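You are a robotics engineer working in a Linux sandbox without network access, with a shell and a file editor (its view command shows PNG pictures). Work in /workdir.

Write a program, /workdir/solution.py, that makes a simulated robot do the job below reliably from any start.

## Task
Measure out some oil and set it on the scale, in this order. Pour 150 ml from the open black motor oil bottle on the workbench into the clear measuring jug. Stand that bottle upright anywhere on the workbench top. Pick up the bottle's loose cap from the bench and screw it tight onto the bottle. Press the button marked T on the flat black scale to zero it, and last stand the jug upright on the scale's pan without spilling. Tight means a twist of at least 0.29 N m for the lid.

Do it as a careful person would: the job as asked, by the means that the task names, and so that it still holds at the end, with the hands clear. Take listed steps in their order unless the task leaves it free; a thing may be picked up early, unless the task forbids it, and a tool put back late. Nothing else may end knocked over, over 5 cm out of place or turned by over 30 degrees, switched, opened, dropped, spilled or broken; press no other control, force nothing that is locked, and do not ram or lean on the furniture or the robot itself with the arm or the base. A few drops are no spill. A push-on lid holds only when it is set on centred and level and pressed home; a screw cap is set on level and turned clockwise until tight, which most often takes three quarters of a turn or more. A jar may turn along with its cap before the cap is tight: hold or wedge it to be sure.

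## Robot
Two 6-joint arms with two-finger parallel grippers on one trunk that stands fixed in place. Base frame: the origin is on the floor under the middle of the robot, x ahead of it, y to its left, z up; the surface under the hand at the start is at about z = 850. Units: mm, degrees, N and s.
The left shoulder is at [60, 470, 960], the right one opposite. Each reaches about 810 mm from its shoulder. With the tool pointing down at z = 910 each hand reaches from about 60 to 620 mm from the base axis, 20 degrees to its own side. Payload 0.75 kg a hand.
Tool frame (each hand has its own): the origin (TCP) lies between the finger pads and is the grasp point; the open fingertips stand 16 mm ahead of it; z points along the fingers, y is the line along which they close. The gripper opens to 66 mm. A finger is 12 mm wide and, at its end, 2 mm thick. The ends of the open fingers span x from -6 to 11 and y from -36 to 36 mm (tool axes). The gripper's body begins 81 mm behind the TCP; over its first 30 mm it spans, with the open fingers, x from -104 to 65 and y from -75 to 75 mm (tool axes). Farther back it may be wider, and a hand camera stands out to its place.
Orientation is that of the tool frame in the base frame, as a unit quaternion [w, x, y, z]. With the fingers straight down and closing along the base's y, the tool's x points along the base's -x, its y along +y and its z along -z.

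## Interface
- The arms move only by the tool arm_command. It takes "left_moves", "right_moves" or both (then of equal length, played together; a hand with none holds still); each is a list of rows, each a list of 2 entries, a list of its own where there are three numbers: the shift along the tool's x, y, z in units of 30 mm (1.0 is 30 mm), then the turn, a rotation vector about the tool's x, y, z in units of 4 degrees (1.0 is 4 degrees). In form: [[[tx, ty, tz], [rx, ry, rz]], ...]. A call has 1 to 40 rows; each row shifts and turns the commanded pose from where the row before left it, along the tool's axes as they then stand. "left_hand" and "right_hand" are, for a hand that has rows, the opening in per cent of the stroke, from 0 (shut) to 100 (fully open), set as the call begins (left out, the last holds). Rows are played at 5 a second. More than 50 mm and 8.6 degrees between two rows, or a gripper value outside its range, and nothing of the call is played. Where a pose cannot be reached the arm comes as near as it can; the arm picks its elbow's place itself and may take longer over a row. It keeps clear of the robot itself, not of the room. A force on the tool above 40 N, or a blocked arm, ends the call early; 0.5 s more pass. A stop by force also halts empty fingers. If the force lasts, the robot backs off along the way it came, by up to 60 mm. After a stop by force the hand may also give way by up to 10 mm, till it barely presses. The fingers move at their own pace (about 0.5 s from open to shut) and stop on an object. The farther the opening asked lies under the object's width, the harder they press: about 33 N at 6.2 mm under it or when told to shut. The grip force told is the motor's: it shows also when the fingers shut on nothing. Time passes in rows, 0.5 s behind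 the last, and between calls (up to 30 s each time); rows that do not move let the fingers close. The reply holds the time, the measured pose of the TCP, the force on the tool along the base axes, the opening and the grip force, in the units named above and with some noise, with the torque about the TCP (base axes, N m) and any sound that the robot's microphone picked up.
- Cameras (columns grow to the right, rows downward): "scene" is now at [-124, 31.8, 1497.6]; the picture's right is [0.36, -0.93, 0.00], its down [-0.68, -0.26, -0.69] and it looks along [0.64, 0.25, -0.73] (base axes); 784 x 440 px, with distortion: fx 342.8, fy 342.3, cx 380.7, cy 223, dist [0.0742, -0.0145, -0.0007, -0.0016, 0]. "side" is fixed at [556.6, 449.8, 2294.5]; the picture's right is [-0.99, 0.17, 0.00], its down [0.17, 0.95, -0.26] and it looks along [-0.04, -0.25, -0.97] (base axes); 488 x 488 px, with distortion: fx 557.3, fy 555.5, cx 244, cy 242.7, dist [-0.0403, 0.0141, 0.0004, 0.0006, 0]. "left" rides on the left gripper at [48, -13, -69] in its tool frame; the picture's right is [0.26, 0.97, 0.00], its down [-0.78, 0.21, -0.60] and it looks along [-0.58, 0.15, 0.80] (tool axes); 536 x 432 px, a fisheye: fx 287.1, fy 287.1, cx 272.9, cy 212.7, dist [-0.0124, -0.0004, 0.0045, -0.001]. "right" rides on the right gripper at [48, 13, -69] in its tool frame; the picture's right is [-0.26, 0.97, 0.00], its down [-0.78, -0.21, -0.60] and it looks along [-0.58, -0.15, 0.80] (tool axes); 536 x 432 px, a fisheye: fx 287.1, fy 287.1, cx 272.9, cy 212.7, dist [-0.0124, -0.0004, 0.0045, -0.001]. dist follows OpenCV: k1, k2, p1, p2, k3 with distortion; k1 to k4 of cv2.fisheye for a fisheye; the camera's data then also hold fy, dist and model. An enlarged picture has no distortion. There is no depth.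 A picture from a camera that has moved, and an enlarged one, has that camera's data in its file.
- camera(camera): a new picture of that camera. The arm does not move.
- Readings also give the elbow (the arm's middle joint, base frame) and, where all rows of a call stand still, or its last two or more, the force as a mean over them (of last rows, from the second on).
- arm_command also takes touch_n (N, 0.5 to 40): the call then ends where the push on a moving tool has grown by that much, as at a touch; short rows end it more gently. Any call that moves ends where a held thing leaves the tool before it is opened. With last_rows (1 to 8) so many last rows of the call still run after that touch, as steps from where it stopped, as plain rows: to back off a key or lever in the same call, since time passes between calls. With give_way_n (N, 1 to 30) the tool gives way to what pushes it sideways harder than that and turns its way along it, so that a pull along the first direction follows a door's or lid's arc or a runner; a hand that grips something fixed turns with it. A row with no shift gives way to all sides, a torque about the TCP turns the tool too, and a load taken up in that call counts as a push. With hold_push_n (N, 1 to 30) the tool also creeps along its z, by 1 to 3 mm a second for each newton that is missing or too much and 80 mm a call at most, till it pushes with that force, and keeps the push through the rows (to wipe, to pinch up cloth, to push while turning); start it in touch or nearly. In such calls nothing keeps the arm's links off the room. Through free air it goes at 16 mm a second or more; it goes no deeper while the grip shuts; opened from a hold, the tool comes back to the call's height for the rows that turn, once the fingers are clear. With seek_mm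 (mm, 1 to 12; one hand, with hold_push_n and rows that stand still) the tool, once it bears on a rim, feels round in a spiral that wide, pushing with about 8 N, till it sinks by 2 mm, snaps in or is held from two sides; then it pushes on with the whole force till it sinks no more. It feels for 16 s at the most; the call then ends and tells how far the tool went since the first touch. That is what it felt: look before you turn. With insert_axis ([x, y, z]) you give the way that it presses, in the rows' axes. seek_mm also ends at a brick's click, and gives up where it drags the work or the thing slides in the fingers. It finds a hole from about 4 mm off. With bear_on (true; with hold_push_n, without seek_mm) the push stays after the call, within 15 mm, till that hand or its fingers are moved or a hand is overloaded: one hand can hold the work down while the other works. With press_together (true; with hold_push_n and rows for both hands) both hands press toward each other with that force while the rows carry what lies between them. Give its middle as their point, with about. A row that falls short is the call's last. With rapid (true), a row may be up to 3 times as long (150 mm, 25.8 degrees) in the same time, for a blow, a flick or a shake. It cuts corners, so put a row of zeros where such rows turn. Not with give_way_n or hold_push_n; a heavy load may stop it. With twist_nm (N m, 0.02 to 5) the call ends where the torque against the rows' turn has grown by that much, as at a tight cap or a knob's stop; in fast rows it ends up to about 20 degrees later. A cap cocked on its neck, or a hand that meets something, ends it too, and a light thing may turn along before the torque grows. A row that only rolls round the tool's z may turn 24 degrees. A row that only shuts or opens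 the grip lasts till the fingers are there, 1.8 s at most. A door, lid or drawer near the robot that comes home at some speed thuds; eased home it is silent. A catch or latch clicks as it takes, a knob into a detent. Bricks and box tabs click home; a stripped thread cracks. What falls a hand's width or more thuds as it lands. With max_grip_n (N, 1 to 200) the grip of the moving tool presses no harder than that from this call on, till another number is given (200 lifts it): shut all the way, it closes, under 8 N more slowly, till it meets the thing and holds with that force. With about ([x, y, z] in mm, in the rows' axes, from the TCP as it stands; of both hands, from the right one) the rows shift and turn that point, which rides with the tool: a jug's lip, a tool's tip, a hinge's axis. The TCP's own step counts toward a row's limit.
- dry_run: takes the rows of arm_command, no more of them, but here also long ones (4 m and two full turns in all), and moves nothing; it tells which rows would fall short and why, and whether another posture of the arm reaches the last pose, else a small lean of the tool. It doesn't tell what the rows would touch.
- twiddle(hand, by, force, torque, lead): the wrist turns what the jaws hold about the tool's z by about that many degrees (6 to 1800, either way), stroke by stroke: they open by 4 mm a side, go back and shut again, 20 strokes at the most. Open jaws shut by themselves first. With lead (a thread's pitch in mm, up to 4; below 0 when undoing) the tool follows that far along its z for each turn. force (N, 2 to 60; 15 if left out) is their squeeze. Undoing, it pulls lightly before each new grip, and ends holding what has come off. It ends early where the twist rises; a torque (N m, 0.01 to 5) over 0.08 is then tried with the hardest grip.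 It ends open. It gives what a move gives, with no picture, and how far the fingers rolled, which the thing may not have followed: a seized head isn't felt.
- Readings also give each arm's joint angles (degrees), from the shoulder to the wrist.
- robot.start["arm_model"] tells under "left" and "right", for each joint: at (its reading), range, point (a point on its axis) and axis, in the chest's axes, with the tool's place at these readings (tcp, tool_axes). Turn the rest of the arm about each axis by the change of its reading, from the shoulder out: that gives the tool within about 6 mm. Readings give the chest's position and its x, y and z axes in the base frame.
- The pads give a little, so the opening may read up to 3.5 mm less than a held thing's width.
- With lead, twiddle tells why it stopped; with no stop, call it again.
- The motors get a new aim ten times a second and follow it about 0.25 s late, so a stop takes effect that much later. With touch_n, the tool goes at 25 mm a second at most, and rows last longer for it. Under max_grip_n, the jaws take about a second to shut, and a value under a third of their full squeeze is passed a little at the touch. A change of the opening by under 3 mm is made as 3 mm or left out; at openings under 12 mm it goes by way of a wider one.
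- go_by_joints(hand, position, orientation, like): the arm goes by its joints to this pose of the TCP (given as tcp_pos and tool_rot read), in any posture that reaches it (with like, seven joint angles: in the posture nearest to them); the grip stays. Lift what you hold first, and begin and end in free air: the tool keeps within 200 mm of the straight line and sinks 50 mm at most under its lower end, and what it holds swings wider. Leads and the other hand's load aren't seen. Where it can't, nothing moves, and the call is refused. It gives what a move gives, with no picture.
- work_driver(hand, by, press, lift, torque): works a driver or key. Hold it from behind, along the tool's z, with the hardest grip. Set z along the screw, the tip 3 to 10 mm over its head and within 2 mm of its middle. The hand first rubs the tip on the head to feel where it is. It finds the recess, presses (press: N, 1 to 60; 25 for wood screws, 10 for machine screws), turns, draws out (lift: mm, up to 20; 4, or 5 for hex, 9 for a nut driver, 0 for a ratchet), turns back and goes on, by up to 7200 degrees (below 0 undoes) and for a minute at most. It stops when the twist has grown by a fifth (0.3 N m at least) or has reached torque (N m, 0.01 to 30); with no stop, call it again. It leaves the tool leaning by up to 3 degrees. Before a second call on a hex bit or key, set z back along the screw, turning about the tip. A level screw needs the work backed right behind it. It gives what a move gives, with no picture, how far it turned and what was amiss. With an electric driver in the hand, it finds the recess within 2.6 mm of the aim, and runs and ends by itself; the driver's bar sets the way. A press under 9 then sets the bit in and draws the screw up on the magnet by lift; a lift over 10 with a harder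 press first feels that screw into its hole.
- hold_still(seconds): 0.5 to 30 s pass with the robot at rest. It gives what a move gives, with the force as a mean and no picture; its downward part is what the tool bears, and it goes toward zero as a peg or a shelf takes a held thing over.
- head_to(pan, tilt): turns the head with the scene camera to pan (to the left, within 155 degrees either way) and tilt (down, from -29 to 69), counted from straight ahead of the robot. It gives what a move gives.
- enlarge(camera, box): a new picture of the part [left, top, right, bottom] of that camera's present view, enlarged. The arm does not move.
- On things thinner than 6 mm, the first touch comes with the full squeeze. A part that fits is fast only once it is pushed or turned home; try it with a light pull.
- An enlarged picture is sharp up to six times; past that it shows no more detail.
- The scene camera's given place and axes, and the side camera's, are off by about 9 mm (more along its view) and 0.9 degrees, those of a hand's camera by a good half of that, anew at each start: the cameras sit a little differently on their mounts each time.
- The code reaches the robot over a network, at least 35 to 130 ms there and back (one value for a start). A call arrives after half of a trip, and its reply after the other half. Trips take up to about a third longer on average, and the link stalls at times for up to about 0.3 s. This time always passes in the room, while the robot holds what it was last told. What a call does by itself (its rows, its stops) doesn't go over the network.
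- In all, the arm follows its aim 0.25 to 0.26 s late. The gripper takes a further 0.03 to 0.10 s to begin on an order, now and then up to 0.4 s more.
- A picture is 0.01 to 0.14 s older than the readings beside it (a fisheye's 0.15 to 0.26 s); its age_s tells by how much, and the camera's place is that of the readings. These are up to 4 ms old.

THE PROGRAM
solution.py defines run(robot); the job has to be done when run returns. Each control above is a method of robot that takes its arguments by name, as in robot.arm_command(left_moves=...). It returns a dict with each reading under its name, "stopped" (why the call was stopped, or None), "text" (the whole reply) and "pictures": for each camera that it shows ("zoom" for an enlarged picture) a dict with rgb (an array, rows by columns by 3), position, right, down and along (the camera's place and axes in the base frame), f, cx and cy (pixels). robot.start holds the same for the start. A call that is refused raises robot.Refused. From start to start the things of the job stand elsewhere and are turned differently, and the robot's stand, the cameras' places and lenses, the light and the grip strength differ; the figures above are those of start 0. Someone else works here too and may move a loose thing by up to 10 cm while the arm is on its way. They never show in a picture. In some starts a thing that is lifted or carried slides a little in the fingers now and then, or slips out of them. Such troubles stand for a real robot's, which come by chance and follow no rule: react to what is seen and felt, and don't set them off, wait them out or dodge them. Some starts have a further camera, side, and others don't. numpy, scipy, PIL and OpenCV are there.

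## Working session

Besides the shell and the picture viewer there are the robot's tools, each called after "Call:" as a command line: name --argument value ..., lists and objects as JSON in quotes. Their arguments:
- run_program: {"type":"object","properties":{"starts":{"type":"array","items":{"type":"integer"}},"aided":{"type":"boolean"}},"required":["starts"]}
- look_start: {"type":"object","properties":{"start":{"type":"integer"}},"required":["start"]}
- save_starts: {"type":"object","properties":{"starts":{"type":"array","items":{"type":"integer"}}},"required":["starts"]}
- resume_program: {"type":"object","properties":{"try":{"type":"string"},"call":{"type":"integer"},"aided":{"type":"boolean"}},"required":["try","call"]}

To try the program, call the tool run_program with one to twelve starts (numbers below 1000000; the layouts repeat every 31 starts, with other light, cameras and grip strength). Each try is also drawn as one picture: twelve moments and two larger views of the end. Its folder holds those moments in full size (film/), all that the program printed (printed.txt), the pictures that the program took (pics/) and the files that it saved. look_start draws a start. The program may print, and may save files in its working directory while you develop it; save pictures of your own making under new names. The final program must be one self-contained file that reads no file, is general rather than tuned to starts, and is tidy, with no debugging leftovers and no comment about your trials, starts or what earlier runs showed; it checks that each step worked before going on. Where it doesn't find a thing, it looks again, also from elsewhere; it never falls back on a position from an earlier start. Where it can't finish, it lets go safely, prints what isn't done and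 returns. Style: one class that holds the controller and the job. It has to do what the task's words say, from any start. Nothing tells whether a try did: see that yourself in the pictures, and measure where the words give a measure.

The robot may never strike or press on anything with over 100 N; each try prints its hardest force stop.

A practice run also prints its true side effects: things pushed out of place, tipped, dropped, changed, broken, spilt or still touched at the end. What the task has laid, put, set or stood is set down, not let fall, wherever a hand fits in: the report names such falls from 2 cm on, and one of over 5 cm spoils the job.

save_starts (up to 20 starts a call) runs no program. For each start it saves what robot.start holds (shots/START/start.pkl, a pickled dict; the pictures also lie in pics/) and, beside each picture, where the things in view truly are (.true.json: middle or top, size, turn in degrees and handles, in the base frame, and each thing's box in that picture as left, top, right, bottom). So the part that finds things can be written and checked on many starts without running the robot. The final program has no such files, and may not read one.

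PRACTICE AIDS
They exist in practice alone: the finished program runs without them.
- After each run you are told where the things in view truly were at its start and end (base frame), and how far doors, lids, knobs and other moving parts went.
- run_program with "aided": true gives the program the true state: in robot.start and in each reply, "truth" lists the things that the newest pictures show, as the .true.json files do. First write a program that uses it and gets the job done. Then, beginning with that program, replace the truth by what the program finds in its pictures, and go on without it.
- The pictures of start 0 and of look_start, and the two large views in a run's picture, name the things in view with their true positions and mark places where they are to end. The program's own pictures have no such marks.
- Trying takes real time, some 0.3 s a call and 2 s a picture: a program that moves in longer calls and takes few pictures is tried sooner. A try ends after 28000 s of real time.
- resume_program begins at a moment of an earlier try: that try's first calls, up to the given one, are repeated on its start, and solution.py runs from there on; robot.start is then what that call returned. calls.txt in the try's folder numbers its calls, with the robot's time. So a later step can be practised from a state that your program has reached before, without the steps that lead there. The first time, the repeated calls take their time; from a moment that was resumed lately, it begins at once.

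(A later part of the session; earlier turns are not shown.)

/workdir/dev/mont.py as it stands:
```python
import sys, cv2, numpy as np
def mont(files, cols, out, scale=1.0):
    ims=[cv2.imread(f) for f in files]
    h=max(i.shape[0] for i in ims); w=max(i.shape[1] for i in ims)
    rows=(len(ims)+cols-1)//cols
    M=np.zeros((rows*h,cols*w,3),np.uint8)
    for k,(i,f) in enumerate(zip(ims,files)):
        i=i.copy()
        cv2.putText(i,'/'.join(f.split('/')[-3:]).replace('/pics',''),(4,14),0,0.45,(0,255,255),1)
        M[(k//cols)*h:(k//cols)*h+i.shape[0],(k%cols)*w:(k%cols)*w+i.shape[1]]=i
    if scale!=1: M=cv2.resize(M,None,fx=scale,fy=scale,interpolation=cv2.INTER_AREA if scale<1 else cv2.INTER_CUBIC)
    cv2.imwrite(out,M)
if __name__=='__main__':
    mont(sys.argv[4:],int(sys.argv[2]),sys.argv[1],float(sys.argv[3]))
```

View /workdir/view/a.png

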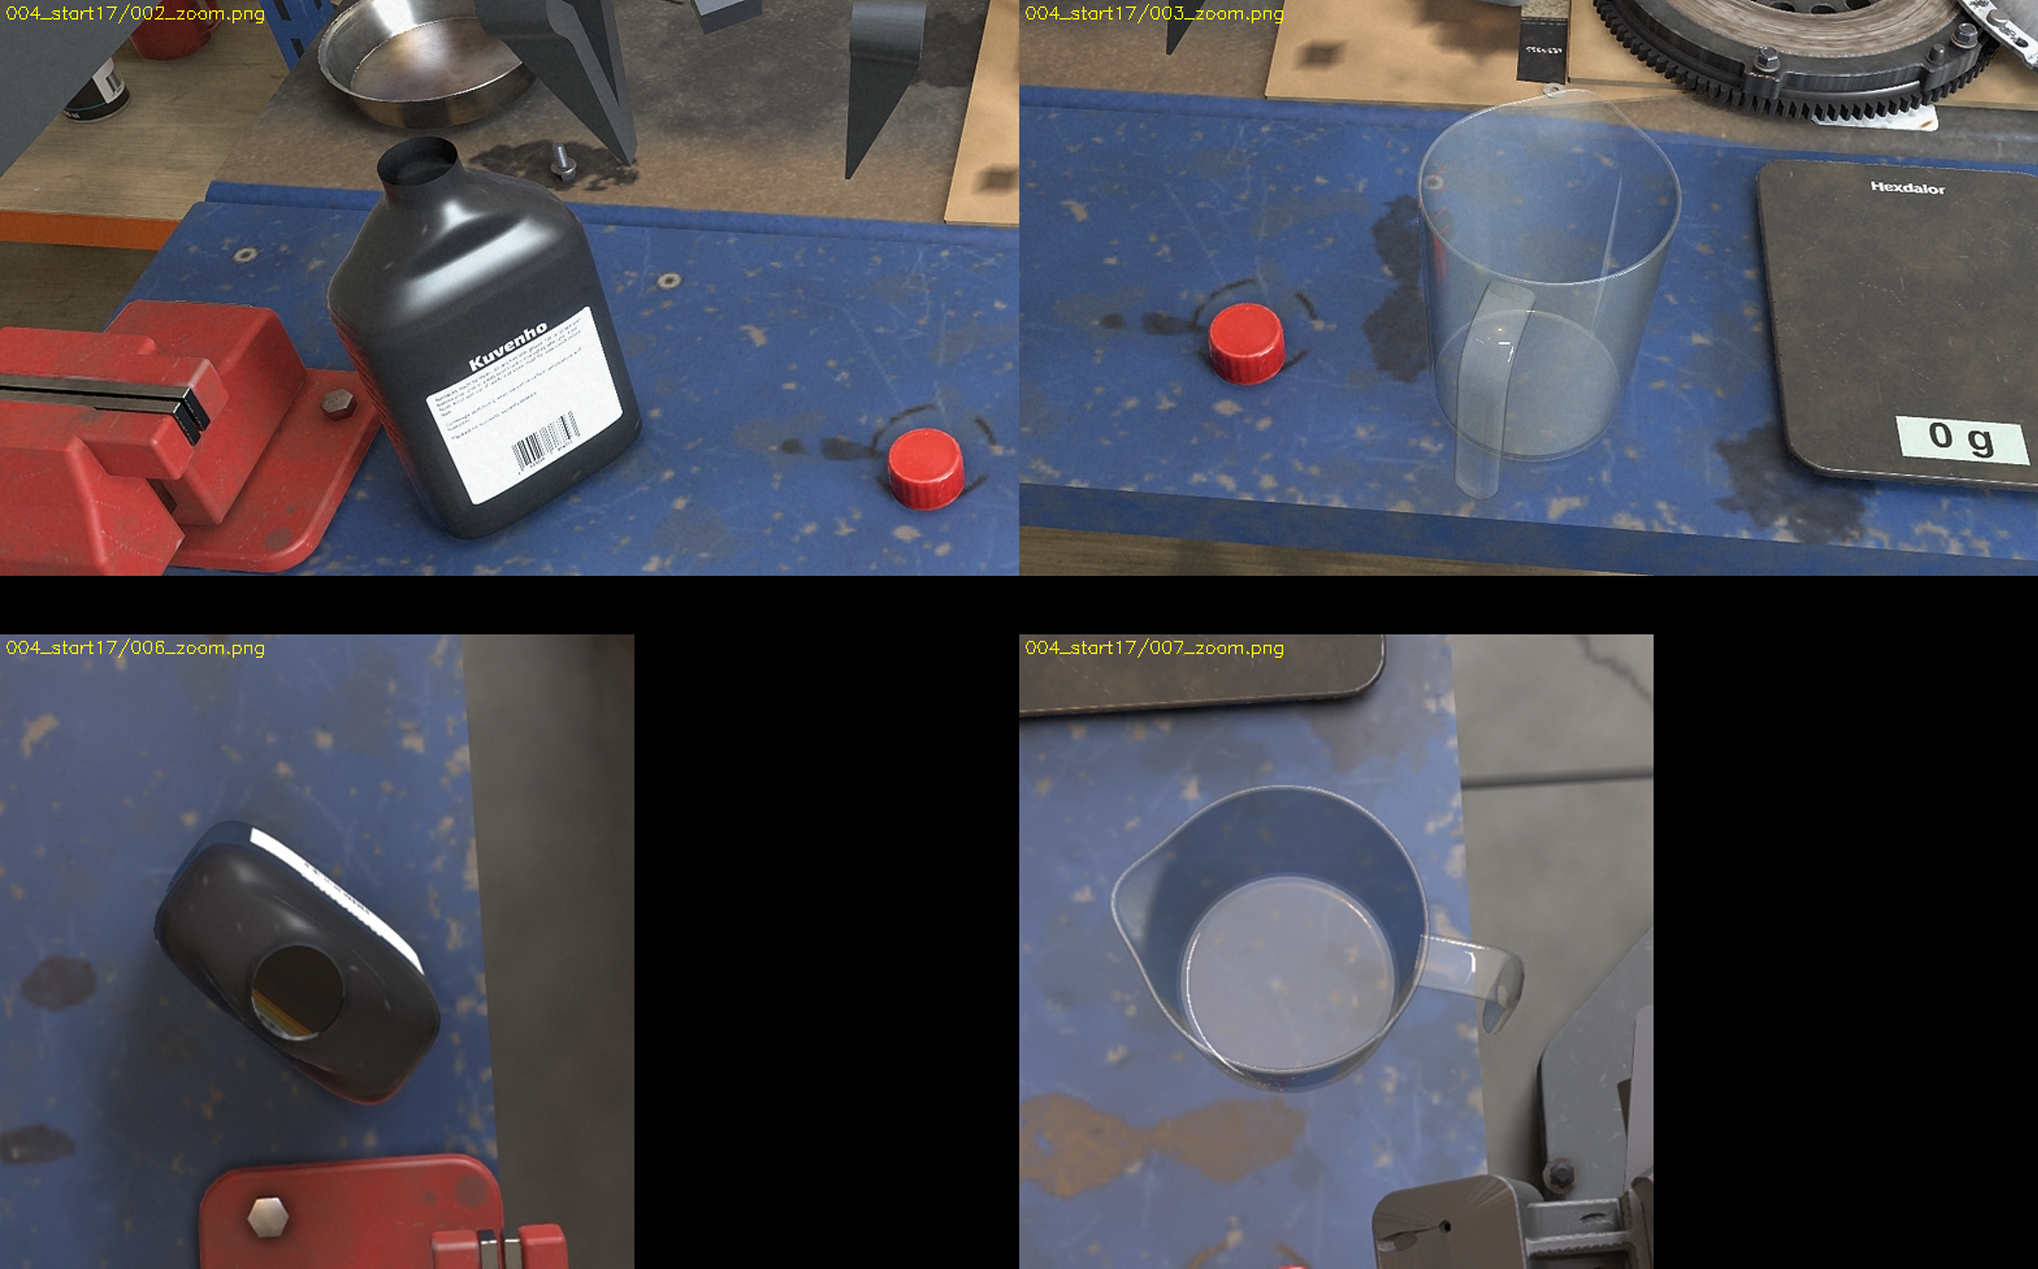

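```bash
cd /workdir; cat > dev/base.py <<'E'
import numpy as np, cv2, pickle, time
from scipy.spatial.transform import Rotation as Rot
def unit(v):
    v=np.asarray(v,float); return v/np.linalg.norm(v,axis=-1,keepdims=True)
def rv(v): return Rot.from_rotvec(np.radians(v)).as_matrix()
def tovec(R): return np.degrees(Rot.from_matrix(R).as_rotvec())
def quatR(q): return Rot.from_quat([q[1],q[2],q[3],q[0]]).as_matrix()
def Rquat(R):
    q=Rot.from_matrix(R).as_quat(); return [float(q[3]),float(q[0]),float(q[1]),float(q[2])]
DOWN=np.array([[-1,0,0],[0,1,0],[0,0,-1.]]).T
def tool(heading,pitch=0,roll=0):
    return rv([0,0,heading])@rv([0,-pitch,0])@DOWN@rv([0,0,roll])
class Cam:
    def __init__(s,p):
        s.p=np.array(p['position'],float)
        R=np.array([p['right'],p['down'],p['along']],float).T
        u,_,v=np.linalg.svd(R); s.R=u@v
        s.f=np.array([p['f'],p.get('fy',p['f'])]); s.c=np.array([p['cx'],p['cy']])
        s.model=p.get('model'); s.dist=np.array(p['dist'],float) if 'dist' in p else None
        s.rgb=p.get('rgb')
    def pix(s,d):
        d=np.asarray(d,float)
        if s.model=='fisheye':
            r=np.hypot(d[...,0],d[...,1])+1e-12; t=np.arctan2(r,d[...,2]); t2=t*t; k=s.dist
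            m=d[...,:2]*(t*(1+t2*(k[0]+t2*(k[1]+t2*(k[2]+t2*k[3]))))/r)[...,None]
        else:
            m=d[...,:2]/np.maximum(d[...,2:],1e-3)
            if s.dist is not None:
                k1,k2,p1,p2,k3=s.dist; x,y=m[...,0],m[...,1]; r2=np.minimum(x*x+y*y,3.5); g=1+r2*(k1+r2*(k2+r2*k3))
                m=np.stack([x*g+2*p1*x*y+p2*(r2+2*x*x),y*g+p1*(r2+2*y*y)+2*p2*x*y],-1)
        return m*s.f+s.c
    def proj(s,P): return s.pix((np.asarray(P,float)-s.p)@s.R)
    def local(s,uv):
        uv=np.asarray(uv,float); m=(uv-s.c)/s.f
        if s.model=='fisheye':
            rd=np.linalg.norm(m,axis=-1)+1e-12; t=rd.copy(); k=s.dist
            for _ in range(6):
                t2=t*t; t=rd/(1+t2*(k[0]+t2*(k[1]+t2*(k[2]+t2*k[3]))))
            return np.concatenate([m*(np.sin(t)/rd)[...,None],np.cos(t)[...,None]],-1)
        d=np.concatenate([m,np.ones_like(m[...,:1])],-1)
        if s.dist is not None:
            for _ in range(12): d[...,:2]+=(uv-s.pix(d))/s.f*0.85
        return unit(d)
    def ray(s,uv): return s.local(uv)@s.R.T
    def onz(s,uv,z):
        d=s.ray(uv); return s.p+d*((z-s.p[2])/d[...,2])[...,None]
class Kin:
    J=[0,1,3,4,5,6]
    def __init__(s,start,hand):
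        m=start['arm_model'][hand]; c=np.array(start['chest position']); c=np.array([0,0,960.])
        s.at=np.array(m['at'])[s.J]; s.pt=np.array(m['point'])[s.J]+c; s.ax=unit(np.array(m['axis'])[s.J])
        s.rng=np.array(m['range'])[s.J]; s.tcp=np.array(m['tcp'])+c
        u,_,v=np.linalg.svd(np.array(m['tool_axes']).T); s.R0=u@v
    def fk(s,q,full=False):
        R=np.eye(3); t=np.zeros(3); pts=[]; axs=[]
        for i in range(6):
            pts.append(R@s.pt[i]+t); axs.append(R@s.ax[i])
            Ri=rv(s.ax[i]*(q[i]-s.at[i])); t=t+R@(s.pt[i]-Ri@s.pt[i]); R=R@Ri
        if full: return R@s.tcp+t,R@s.R0,np.array(pts),np.array(axs)
        return R@s.tcp+t,R@s.R0
    def ik(s,p,R,q0):
        q=np.array(q0,float)
        for _ in range(60):
            p0,R0,pts,axs=s.fk(q,True)
            e=np.r_[p-p0,np.radians(tovec(R@R0.T))*200]
            if np.linalg.norm(e)<0.05: break
            Jm=np.r_[np.cross(axs,p0-pts).T,axs.T*200]
            dq=np.degrees(np.linalg.solve(Jm.T@Jm+25*np.eye(6),Jm.T@e))
            q=np.clip(q+dq*min(1,20/np.abs(dq).max()),s.rng[:,0],s.rng[:,1])
        return q,np.linalg.norm(e)
class Dev:
    def __init__(s,robot):
        s.r=robot; s.last=dict(robot.start); s.log=[]; s.truth={}
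        s.note(robot.start,'start')
        try: s.kin={h:Kin(robot.start,h) for h in('left','right')}
        except KeyError: pass
    def note(s,r,tag):
        for k,v in r.items():
            if k not in('pictures',): s.last[k]=v
        for t in r.get('truth',[]) or []: s.truth[t['name']]=t
        s.log.append((tag,{k:v for k,v in s.last.items() if k!='pictures'},r.get('pictures',{}),dict(s.truth)))
        return r
    def call(s,name,tag=None,**kw):
        return s.note(getattr(s.r,name)(**kw),tag or name)
    def pose(s,h): return np.array(s.last[h+'_tcp_pos'],float),quatR(s.last[h+'_tool_rot'])
    def q(s,h): return np.array(s.last[h+'_joint angles'])[Kin.J]
    def rows(s,p0,R0,p1,R1,step=25,turn=6):
        w=tovec(R0.T@R1); n=int(max(1,np.ceil(np.linalg.norm(p1-p0)/step),np.ceil(np.linalg.norm(w)/turn)))
        out=[]
        for i in range(n):
            Ri=R0@rv(w*i/n)
            out.append([(Ri.T@(p1-p0)/n/30).tolist(),(w/n/4).tolist()])
        return out
    def move(s,h,p,R=None,step=25,turn=6,still=0,**kw):
        p0,R0=s.pose(h)
        rows=s.rows(p0,R0,np.array(p,float),R0 if R is None else R,step,turn)+[[[0,0,0],[0,0,0]]]*still
        for i in range(0,len(rows),40):
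            r=s.call('arm_command',**{h+'_moves':rows[i:i+40]},**kw)
            if r['stopped']: print('STOP',r['stopped']); break
        p1,R1=s.pose(h)
        print(f"t={s.last['time_s']} move {h} to {np.round(p,1)} err {np.round(p1-p,1)} rot {np.round(tovec(R1@(R0 if R is None else R).T),1)} F {s.last[h+'_contact_force']} M {s.last[h+'_moment']} q {s.q(h)} open {s.last[h+'_opening']}")
        s.extra(r)
        return r
    def extra(s,r):
        known=('time_s','left_','right_','chest','head pan')
        ex=[l for l in r['text'].split('\n') if not l.startswith(known) and 'joints allow' not in l]
        if ex: print('   TEXT',ex)
    def goto(s,h,p,R=None,**kw):
        if R is None: R=s.pose(h)[1]
        s.move(h,p,R,**kw); return s.move(h,p,R)
    def joints(s,h,p,R,like=None):
        kw={} if like is None else {'like':[float(v) for v in np.insert(like,2,0)]}
        r=s.call('go_by_joints',hand=h,position=[float(v) for v in p],orientation=Rquat(R),**kw)
        p1,R1=s.pose(h)
        print(f"t={s.last['time_s']} joints {h} to {np.round(p,1)} err {np.round(p1-p,1)} rot {np.round(tovec(R1@R.T),1)} q {s.q(h)}"); s.extra(r)
    def grip(s,h,v,n=3,**kw):
        r=s.call('arm_command',**{h+'_moves':[[[0,0,0],[0,0,0]]]*n,h+'_hand':v},**kw)
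        print(f"t={s.last['time_s']} grip {h} {v} -> {s.last[h+'_opening']} force {s.last[h+'_grasp_force']} F {s.last[h+'_contact_force']}"); s.extra(r)
    def look(s,cam,tag=None): return Cam(s.call('camera',tag,camera=cam)['pictures'][cam])
    def zoom(s,cam,box,tag=None): return Cam(s.call('enlarge',tag,camera=cam,box=[int(round(v)) for v in box])['pictures']['zoom'])
    def zoom_at(s,c,P,half,tag=None,cam='scene'):
        u,v=c.proj(P); H,W=c.rgb.shape[:2]; hw=half*W/H
        u=np.clip(u,hw,W-hw); v=np.clip(v,half,H-half)
        return s.zoom(cam,[u-hw,v-half,u+hw,v+half],tag)
    def save(s): pickle.dump(s.log,open('log.pkl','wb'))
E
cat > dev/mk.sh <<'E'
#!/bin/bash
cd /workdir; cat "$@" > solution.py; python3 -m py_compile solution.py && echo built
E
chmod +x dev/mk.sh
cat > dev/e1.py <<'E'
def run(robot):
    d=Dev(robot)
    try:
        d.call('head_to',pan=10,tilt=48)
        cap=np.array(d.truth['lid']['centre']); bot=np.array(d.truth['motor oil bottle']['centre'])
        d.goto('left',[300,560,1230],tool(20))
        c=d.look('scene','full')
        for dy in (300,100,-100,-300):
            d.zoom_at(c,[cap[0]+60,cap[1]+dy,850],60,'map')
        for P,R in [([cap[0],cap[1],1150],tool(-35)),([cap[0],cap[1],1150],tool(0)),([cap[0],cap[1],1150],tool(-90)),([cap[0],cap[1],1150],tool(40)),
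                    ([cap[0],cap[1],1150],tool(-35,-25)),([bot[0],bot[1],1150],tool(-15)),([bot[0],bot[1],1110],tool(-15)),([bot[0],bot[1],1150],tool(-15)),([cap[0],cap[1],1150],tool(-35))]:
            d.goto('left',P,R); d.look('left','hand')
        d.zoom('left',[0,0,536,432],'handzoom')
        for v in (50,0,100):
            d.grip('left',v); d.look('left','fingers')
        d.goto('left',[cap[0],cap[1],1060],tool(-35)); d.look('left','hand')
        for P,R in [([300,-470,1100],tool(0)),([350,-400,1000],tool(0)),([350,-400,1000],tool(60)),([350,-400,1000],tool(-60))]:
            d.goto('right',P,R); d.look('right','hand')
        d.look('scene')
    finally: d.save()
E
dev/mk.sh dev/base.py dev/e1.py
```

```text
built
```

Call:
run_program --starts '[0]' --aided true

```text
start 0: the program ran to its end; ended at 60 s after 58 calls; force stops 0; side effects: none; picture: runs/005_start0/film.png
truly, at the start (base frame, mm): motor oil bottle middle [473.0, 503.0, 961.0], turned -159.0 degrees; measuring jug middle [404.0, 122.0, 922.0], turned 29.0 degrees; parts scale tare button middle [314.0, -145.0, 869.0], slid to -0.0 (shut 0.0, open 2.0); parts scale pan top [418.0, -90.0, 868.0], turned -90.0 degrees; lid middle [350.0, 270.0, 861.0], turned -90.0 degrees; plastic tag middle [581.0, -319.0, 851.0], turned -90.0 degrees; terminal clamp bolt middle [631.0, -438.0, 861.0], turned to -0.0 degrees (shut 0.0, open 720.0); battery terminal clamp middle [632.0, -458.0, 859.0], turned -98.0 degrees; red box flap middle [627.0, -440.0, 851.0], turned -90.0 degrees
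truly, at the end (base frame, mm): motor oil bottle middle [473.0, 503.0, 961.0], turned -159.0 degrees; measuring jug middle [404.0, 122.0, 922.0], turned 29.0 degrees; parts scale tare button middle [314.0, -145.0, 869.0], slid to -0.0 (shut 0.0, open 2.0); parts scale pan top [418.0, -90.0, 868.0], turned -90.0 degrees; lid middle [350.0, 270.0, 861.0], turned -90.0 degrees; plastic tag middle [581.0, -319.0, 851.0], turned -90.0 degrees; terminal clamp bolt middle [631.0, -438.0, 861.0], turned to -0.0 degrees (shut 0.0, open 720.0); red box flap middle [627.0, -440.0, 851.0], turned -90.0 degrees; battery terminal clamp middle [632.0, -458.0, 859.0], turned -98.0 degrees; round cream release button middle [674.0, -436.0, 900.0], slid to -0.0 (shut 0.0, open 4.0); parts scale middle [400.0, -90.0, 859.0], turned -90.0 degrees; black card end middle [615.0, 118.0, 853.0], turned to 0.0 degrees (shut 0.0, open 150.0); pressure plate middle [686.0, -261.0, 894.0], turned -90.0 degrees; purple battery pack release button middle [673.0, 166.0, 895.0], slid to -0.0 (shut 0.0, open 3.0); cover bolt middle [603.0, -134.0, 884.0], turned -90.0 degrees; cover bolt middle [570.0, -14.0, 884.0], turned -90.0 degrees
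truly, parts that move: parts scale tare button slides from 0 (shut) to 2 (open) mm: -0 at the start, -0 to -0 on the way, -0 at the end; terminal clamp bolt turns from 0 (shut) to 720 (open) degrees: -0 at the start, -0 to -0 on the way, -0 at the end; vice jaw slides from 0 (shut) to 80 (open) mm: 0 at the start, 0 to 0 on the way, 0 at the end; vice screw bar turns from 0 (shut) to 200 (open) degrees: 0 at the start, 0 to 0 on the way, 0 at the end; purple battery pack release button slides from 0 (shut) to 3 (open) mm: -0 at the start, -0 to -0 on the way, -0 at the end; black card end turns from 0 (shut) to 150 (open) degrees: 0 at the start, 0 to 0 on the way, 0 at the end; round cream release button slides from 0 (shut) to 4 (open) mm: -0 at the start, -0 to -0 on the way, -0 at the end
34.2 move left to [ 473.  503. 1150.] err [-1.5 -1.3  1.3] rot [0.  0.2 0.2] F [-17.6, -0.7, -12.5] M [-0.05, 0.4, 0.01] q [-4.400e+00  1.550e+01  5.140e+01 -1.000e-01  1.133e+02 -1.930e+01] open 66.0
t=37.1 move left to [ 350.  270. 1150.] err [ 5.1 -0.8 -6.2] rot [ 1.   0.5 -0.2] F [9.2, -5.2, 5.3] M [0.01, 0.21, -0.08] q [ 34.5   2.6  70.7  -0.5 107.8  -0.7] open 66.0
t=37.9 move left to [ 350.  270. 1150.] err [ 1.5 -0.8 -2.1] rot [ 0.4  0.  -0.2] F [13.4, -8.3, 10.4] M [0.17, 0.11, 0.02] q [ 34.7   1.7  71.   -0.3 107.6  -0.6] open 66.0
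t=39.5 grip left 50 -> 33.0 force 0.0 F [8.8, -6.6, 6.6]
t=41.0 grip left 0 -> 0.0 force 26.3 F [8.7, -5.9, 6.1]
t=43.5 grip left 100 -> 66.0 force 0.0 F [-7.5, 4.8, -8.5]
t=45.0 move left to [ 350.  270. 1060.] err [ 2.1 -2.5  1.1] rot [0.2 0.2 0.1] F [12.9, -8.4, 6.9] M [0.3, 0.19, 0.0] q [34.8 -0.7 90.6 -0.1 90.3 -0.2] open 66.0
t=45.8 move left to [ 350.  270. 1060.] err [-1.   0.7 -0.6] rot [-0.3 -0.3  0.1] F [12.4, -10.2, 6.7] M [0.33, 0.23, 0.02] q [34.5 -1.8 92.3  0.1 89.2 -0.4] open 66.0
t=47.1 move right to [ 300 -470 1100] err [ 2.9  1.2 -1.1] rot [0.  0.5 0.2] F [11.5, 0.5, 7.9] M [-0.12, 0.33, -0.01] q [  0.3 -21.2 104.1   0.   97.7   0. ] open 66.0
t=47.9 move right to [ 300 -470 1100] err [ 1.2  0.4 -1. ] rot [-0.1  0.   0. ] F [10.7, 1.7, 8.5] M [0.1, 0.12, 0.02] q [ 2.000e-01 -2.180e+01  1.045e+02 -1.000e-01  9.740e+01  2.000e-01] open 66.0
t=49.8 move right to [ 350 -400 1000] err [-3.1 -3.   5.9] rot [-0.1 -1.  -0.3] F [1.9, 0.0, 7.8] M [0.0, 0.39, -0.01] q [ 13.4 -11.7 113.3  -0.4  77.5  13.7] open 66.0
t=50.6 move right to [ 350 -400 1000] err [-0.8 -0.8 -2. ] rot [0.  0.  0.1] F [-4.6, -0.6, 2.2] M [-0.21, 0.36, 0.0] q [ 13.4 -10.3 113.3   0.   77.   13.3] open 66.0
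t=53.4 move right to [ 350 -400 1000] err [-0.6  0.8 -1.7] rot [-0.1  0.5 -0.4] F [-7.4, -2.6, -2.1] M [0.06, 0.14, -0.08] q [ 13.7  -9.9 112.9   0.   77.4 -45.9] open 66.0
t=54.1 move right to [ 350 -400 1000] err [-0.4  1.  -1.6] rot [-0.1  0.5  0.2] F [-8.5, -0.7, -5.3] M [0.18, -0.28, -0.1] q [ 13.8  -9.9 112.9   0.   77.4 -46.4] open 66.0
t=59.2 move right to [ 350 -400 1000] err [2.2 0.4 0. ] rot [ 0.1 -0.2  0.5] F [1.2, -1.5, -1.4] M [0.16, -0.23, 0.01] q [ 1.350e+01 -9.900e+00  1.126e+02  1.000e-01  7.710e+01  7.290e+01] open 66.0
t=60.0 move right to [ 350 -400 1000] err [ 2.1  0.5 -0.1] rot [ 0.1 -0.2 -0. ] F [8.3, 1.8, 0.4] M [0.11, -0.27, 0.03] q [ 1.350e+01 -9.900e+00  1.126e+02  1.000e-01  7.710e+01  7.340e+01] open 66.0
```

```bash
cd /workdir; head -c 3500 runs/005_start0/printed.txt; ls runs/005_start0 runs/005_start0/pics | grep -v json | tr '\n' ' '; python3 dev/mont.py view/a.png 4 0.9 $(ls runs/005_start0/pics/*left.png | tail -n +2) 
```

```text
t=4.7 move left to [ 300  560 1230] err [-1.5 -0.6 -3.5] rot [-0.7 -0.  -0.1] F [-9.9, -4.0, -15.8] M [0.15, -0.35, 0.1] q [-21.1 -10.9  68.6   0.8 122.6  -0.8] open 66.0
t=5.5 move left to [ 300  560 1230] err [-0.4  1.9  0. ] rot [-0.5  0.   0.1] F [-10.0, -3.0, -17.3] M [0.04, -0.37, -0.07] q [-21.3 -10.1  66.9   0.5 123.4  -0.9] open 66.0
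t=9.2 move left to [ 350.  270. 1150.] err [-1.4  2.6 -2.6] rot [1.1 0.1 0.3] F [-11.1, 7.8, -10.3] M [0.13, 0.4, 0.0] q [ 34.8   1.1  71.8  -0.8 107.9  -0.2] open 66.0
t=10.0 move left to [ 350.  270. 1150.] err [ 0.8 -1.7 -0.1] rot [ 0.1 -0.  -0.3] F [-10.5, 6.2, -9.7] M [0.12, -0.09, 0.07] q [ 3.480e+01  1.700e+00  7.050e+01 -1.000e-01  1.079e+02 -5.000e-01] open 66.0
t=11.9 move left to [ 350.  270. 1150.] err [ 2.  -0.7  0.2] rot [-0.1  0.1 -0.8] F [-0.3, -0.3, 0.1] M [0.1, 0.01, 0.0] q [ 34.4   1.8  70.4   0.2 107.9  33.7] open 66.0
t=12.7 move left to [ 350.  270. 1150.] err [ 2.3 -0.2 -0.1] rot [0.1 0.  0.7] F [8.1, -4.4, 7.5] M [0.0, 0.18, -0.06] q [ 3.450e+01  1.700e+00  7.050e+01 -1.000e-01  1.079e+02  3.510e+01] open 66.0
t=16.6 move left to [ 350.  270. 1150.] err [ 0.8 -0.7 -3.9] rot [0.2 0.5 0.6] F [8.5, -4.8, 5.2] M [0.01, 0.18, 0.01] q [ 3.450e+01  1.700e+00  7.130e+01  1.000e-01  1.075e+02 -5.480e+01] open 66.0
t=17.3 move left to [ 350.  270. 1150.] err [ 0.8 -0.4 -3.7] rot [ 0.2  0.4 -0.4] F [5.9, -3.3, -0.7] M [-0.12, -0.13, 0.02] q [ 34.6   1.7  71.3   0.  107.5 -55.9] open 66.0
t=22.4 move left to [ 350.  270. 1150.] err [-0.3 -0.3  1.4] rot [ 0.1 -0.2 -0.4] F [-1.0, 1.4, -7.5] M [-0.18, -0.14, -0.06] q [ 34.7   1.3  70.7  -0.2 107.8  74.2] open 66.0
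t=23.2 move left to [ 350.  270. 1150.] err [-0.2 -0.1  1.6] rot [-0.  -0.3 -0. ] F [0.9, -0.7, -4.5] M [-0.05, -0.25, -0.02] q [ 34.6   1.3  70.7   0.  107.9  74.6] open 66.0
t=25.9 move left to [ 350.  270. 1150.] err [-3.6  2.7  5.9] rot [ -1.1 -10.6  27. ] F [-10.8, 7.4, -11.2] M [-0.22, -0.21, 0.03] q [ 32.4  11.3  57.9   4.6 125.3  27.3] open 66.0
   TEXT ['left hand out of reach, approached as far as the arm can: row 10 (row 10: joint 5 at its end (1 is at the shoulder); short by 2.0 mm and 6.0 degrees)']
t=26.8 move left to [ 350.  270. 1150.] err [-4.   2.8  5. ] rot [ -1.1 -10.2  25.8] F [-8.7, 6.5, -8.2] M [-0.27, -0.28, 0.0] q [ 32.5  11.5  57.9   4.5 125.5  26. ] open 66.0
   TEXT ['left hand out of reach, approached as far as the arm can: row 1 (row 1: joint 5 at its end (1 is at the shoulder); short by 1.0 mm and 4.0 degrees)']
t=29.6 move left to [ 473.  503. 1150.] err [-0.7 -0.9 -2.6] rot [-0.1  0.9 -0.2] F [-19.4, -1.8, -13.2] M [0.06, 0.41, 0.1] q [-4.500e+00  1.610e+01  5.140e+01  1.000e-01  1.136e+02 -1.970e+01] open 66.0
t=30.4 move left to [ 473.  503. 1150.] err [ 1.8  0.3 -0.7] rot [-0.3  0.  -0.2] F [-20.1, -2.0, -13.8] M [0.1, 0.22, 0.13] q [ -4.7  16.1  50.8   0.3 113.2 -19.9] open 66.0
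t=31.5 move left to [ 473.  503. 1110.] err [ 6.3  1.  -9. ] rot [-0.2  0.8 -0.1] F [21.6, 1.8, 10.4] M [-0.15, 0.3, -0.05] q [ -4.8  14.1  63.5   0.2 103.3 -19.9] open 66.0
t=32.3 move left to [ 473.  503. 1110.] err [ 0.5  0.4 -0.5] rot [ 0.1 -0.4 -0.2] F [19.6, 2.0, 9.8] M [-0.05, -0.21, -0.05] q [ -4.6  12.2  64.5   0.  103.  -19.9] open 66.0
t=33.4 move left to [ 473.  503. 1150.] err [-7.3 -1.7  9.1] rot [ 0.2 -1.1  0.2] F [-18.9, -0.3, -15.7] M [-0.07, -0.35, -0.1] q [-4.400e+00  1.360e+01  5.260e+01 -1.000e-01  1.127e+02 -1.930e+01] open 66.0
t=34.2 move left to [ 473.  503. 1150.] err [-1.5 -1.3  1.3] rot [0. runs/005_start0: calls.txt film film.png log.pkl pics printed.txt solution.py  runs/005_start0/pics: 000_left.png 000_right.png 000_scene.png 000_side.png 005_scene.png 006_zoom.png 007_zoom.png 008_zoom.png 009_zoom.png 012_left.png 016_left.png 020_left.png 024_left.png 027_left.png 031_left.png 034_left.png 037_left.png 041_left.png 042_zoom.png 044_left.png 046_left.png 049_left.png 052_left.png 055_right.png 059_right.png 062_right.png 066_right.png 067_scene.png 
```

View /workdir/view/a.png

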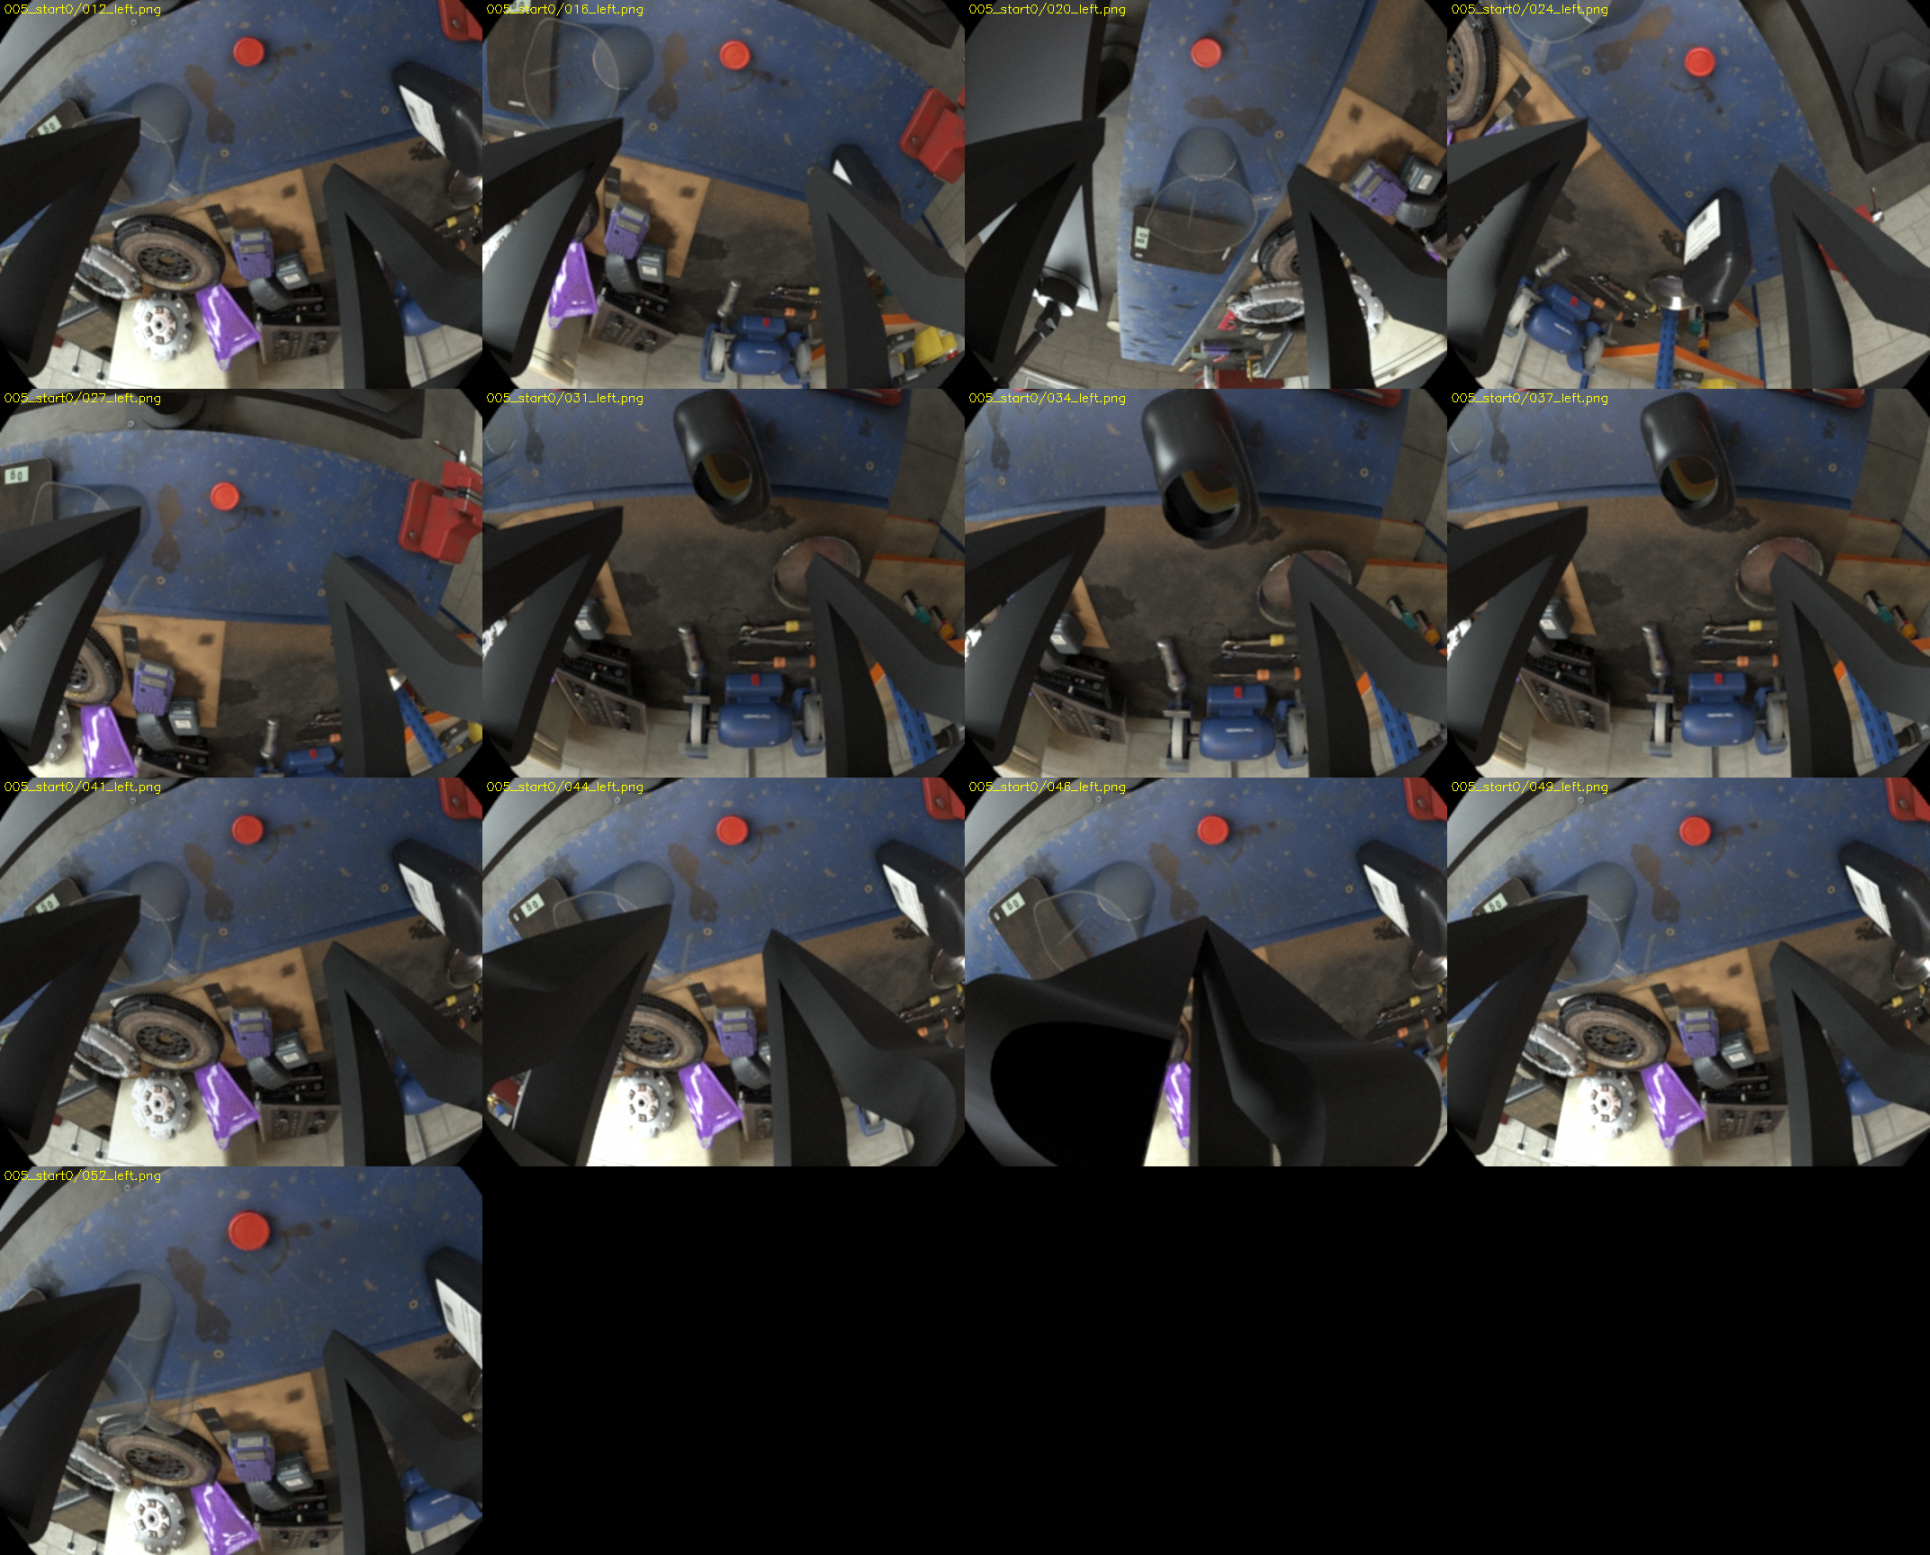

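```bash
cd /workdir; cat > dev/a1.py <<'E'
import sys; sys.path.insert(0,'dev')
from base import *
log=pickle.load(open('runs/005_start0/log.pkl','rb'))
xs=np.arange(720,200,-1.0); ys=np.arange(750,-250,-1.0)
G=np.stack(np.meshgrid(xs,ys,indexing='ij')+(np.full((len(xs),len(ys)),850.),),-1)
def ortho(c):
    uv=c.proj(G).astype(np.float32)
    return cv2.remap(c.rgb,uv[...,0],uv[...,1],cv2.INTER_LINEAR)
M=np.zeros(G.shape,np.uint8); ims=[]
for tag,r,p,t in log:
    if tag=='map':
        o=ortho(Cam(p['zoom'])); M[o.any(-1)]=o[o.any(-1)]
ims.append(M)
for tag,r,p,t in log:
    if tag=='hand' and 'left' in p: 
        c=Cam(p['left']); ims.append(ortho(c))
        print(np.round(c.onz(c.proj([350,270,872]),872)),np.round(c.proj([350,270,872])), c.p, (c.p-np.array(r['left_tcp_pos']))@quatR(r['left_tool_rot']))
for i in ims:
    cv2.circle(i,(750-270,720-350),20,(0,255,0),1)
cv2.imwrite('view/a.png',np.vstack([np.hstack([ims[0],ims[1]]),np.hstack([ims[2],ims[3]]),np.hstack([ims[4],ims[6]])])[...,::-1])
E
python3 dev/a1.py
```

```text
[350. 270. 872.] [275.  70.] [ 303.8  284.8 1219.9] [ 47.94140311 -13.53908526 -69.99689306]
[350. 270. 872.] [273.  69.] [ 303.7  256.2 1219.9] [ 48.75885492 -12.87582039 -70.02647582]
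[350. 270. 872.] [275.  71.] [ 338.3  316.6 1216.6] [ 47.20620751 -13.32867565 -70.00900212]
[350. 270. 872.] [273.  71.] [ 320.6  229.3 1221.6] [ 48.24724932 -12.57143505 -70.10821603]
[350. 270. 872.] [246. 128.] [ 315.5  260.2 1234.2] [ 48.15317563 -13.36540879 -69.7444444 ]
[350. 270. 872.] [90.  3.] [ 424.7  503.6 1219.5] [ 48.37616622 -13.24181272 -70.16082196]
[350. 270. 872.] [70.  3.] [ 422.8  503.3 1179.1] [ 48.50960126 -13.173818   -69.91372616]
[350. 270. 872.] [90.  4.] [ 421.6  501.2 1221.3] [ 48.38969181 -13.28162323 -69.8018353 ]
[350. 270. 872.] [273.  70.] [ 303.5  285.7 1218.2] [ 49.00377358 -13.79766055 -70.18970536]
[350. 270. 872.] [274.  85.] [ 301.6  287.6 1129. ] [ 48.05850865 -13.4108675  -69.90749873]
```

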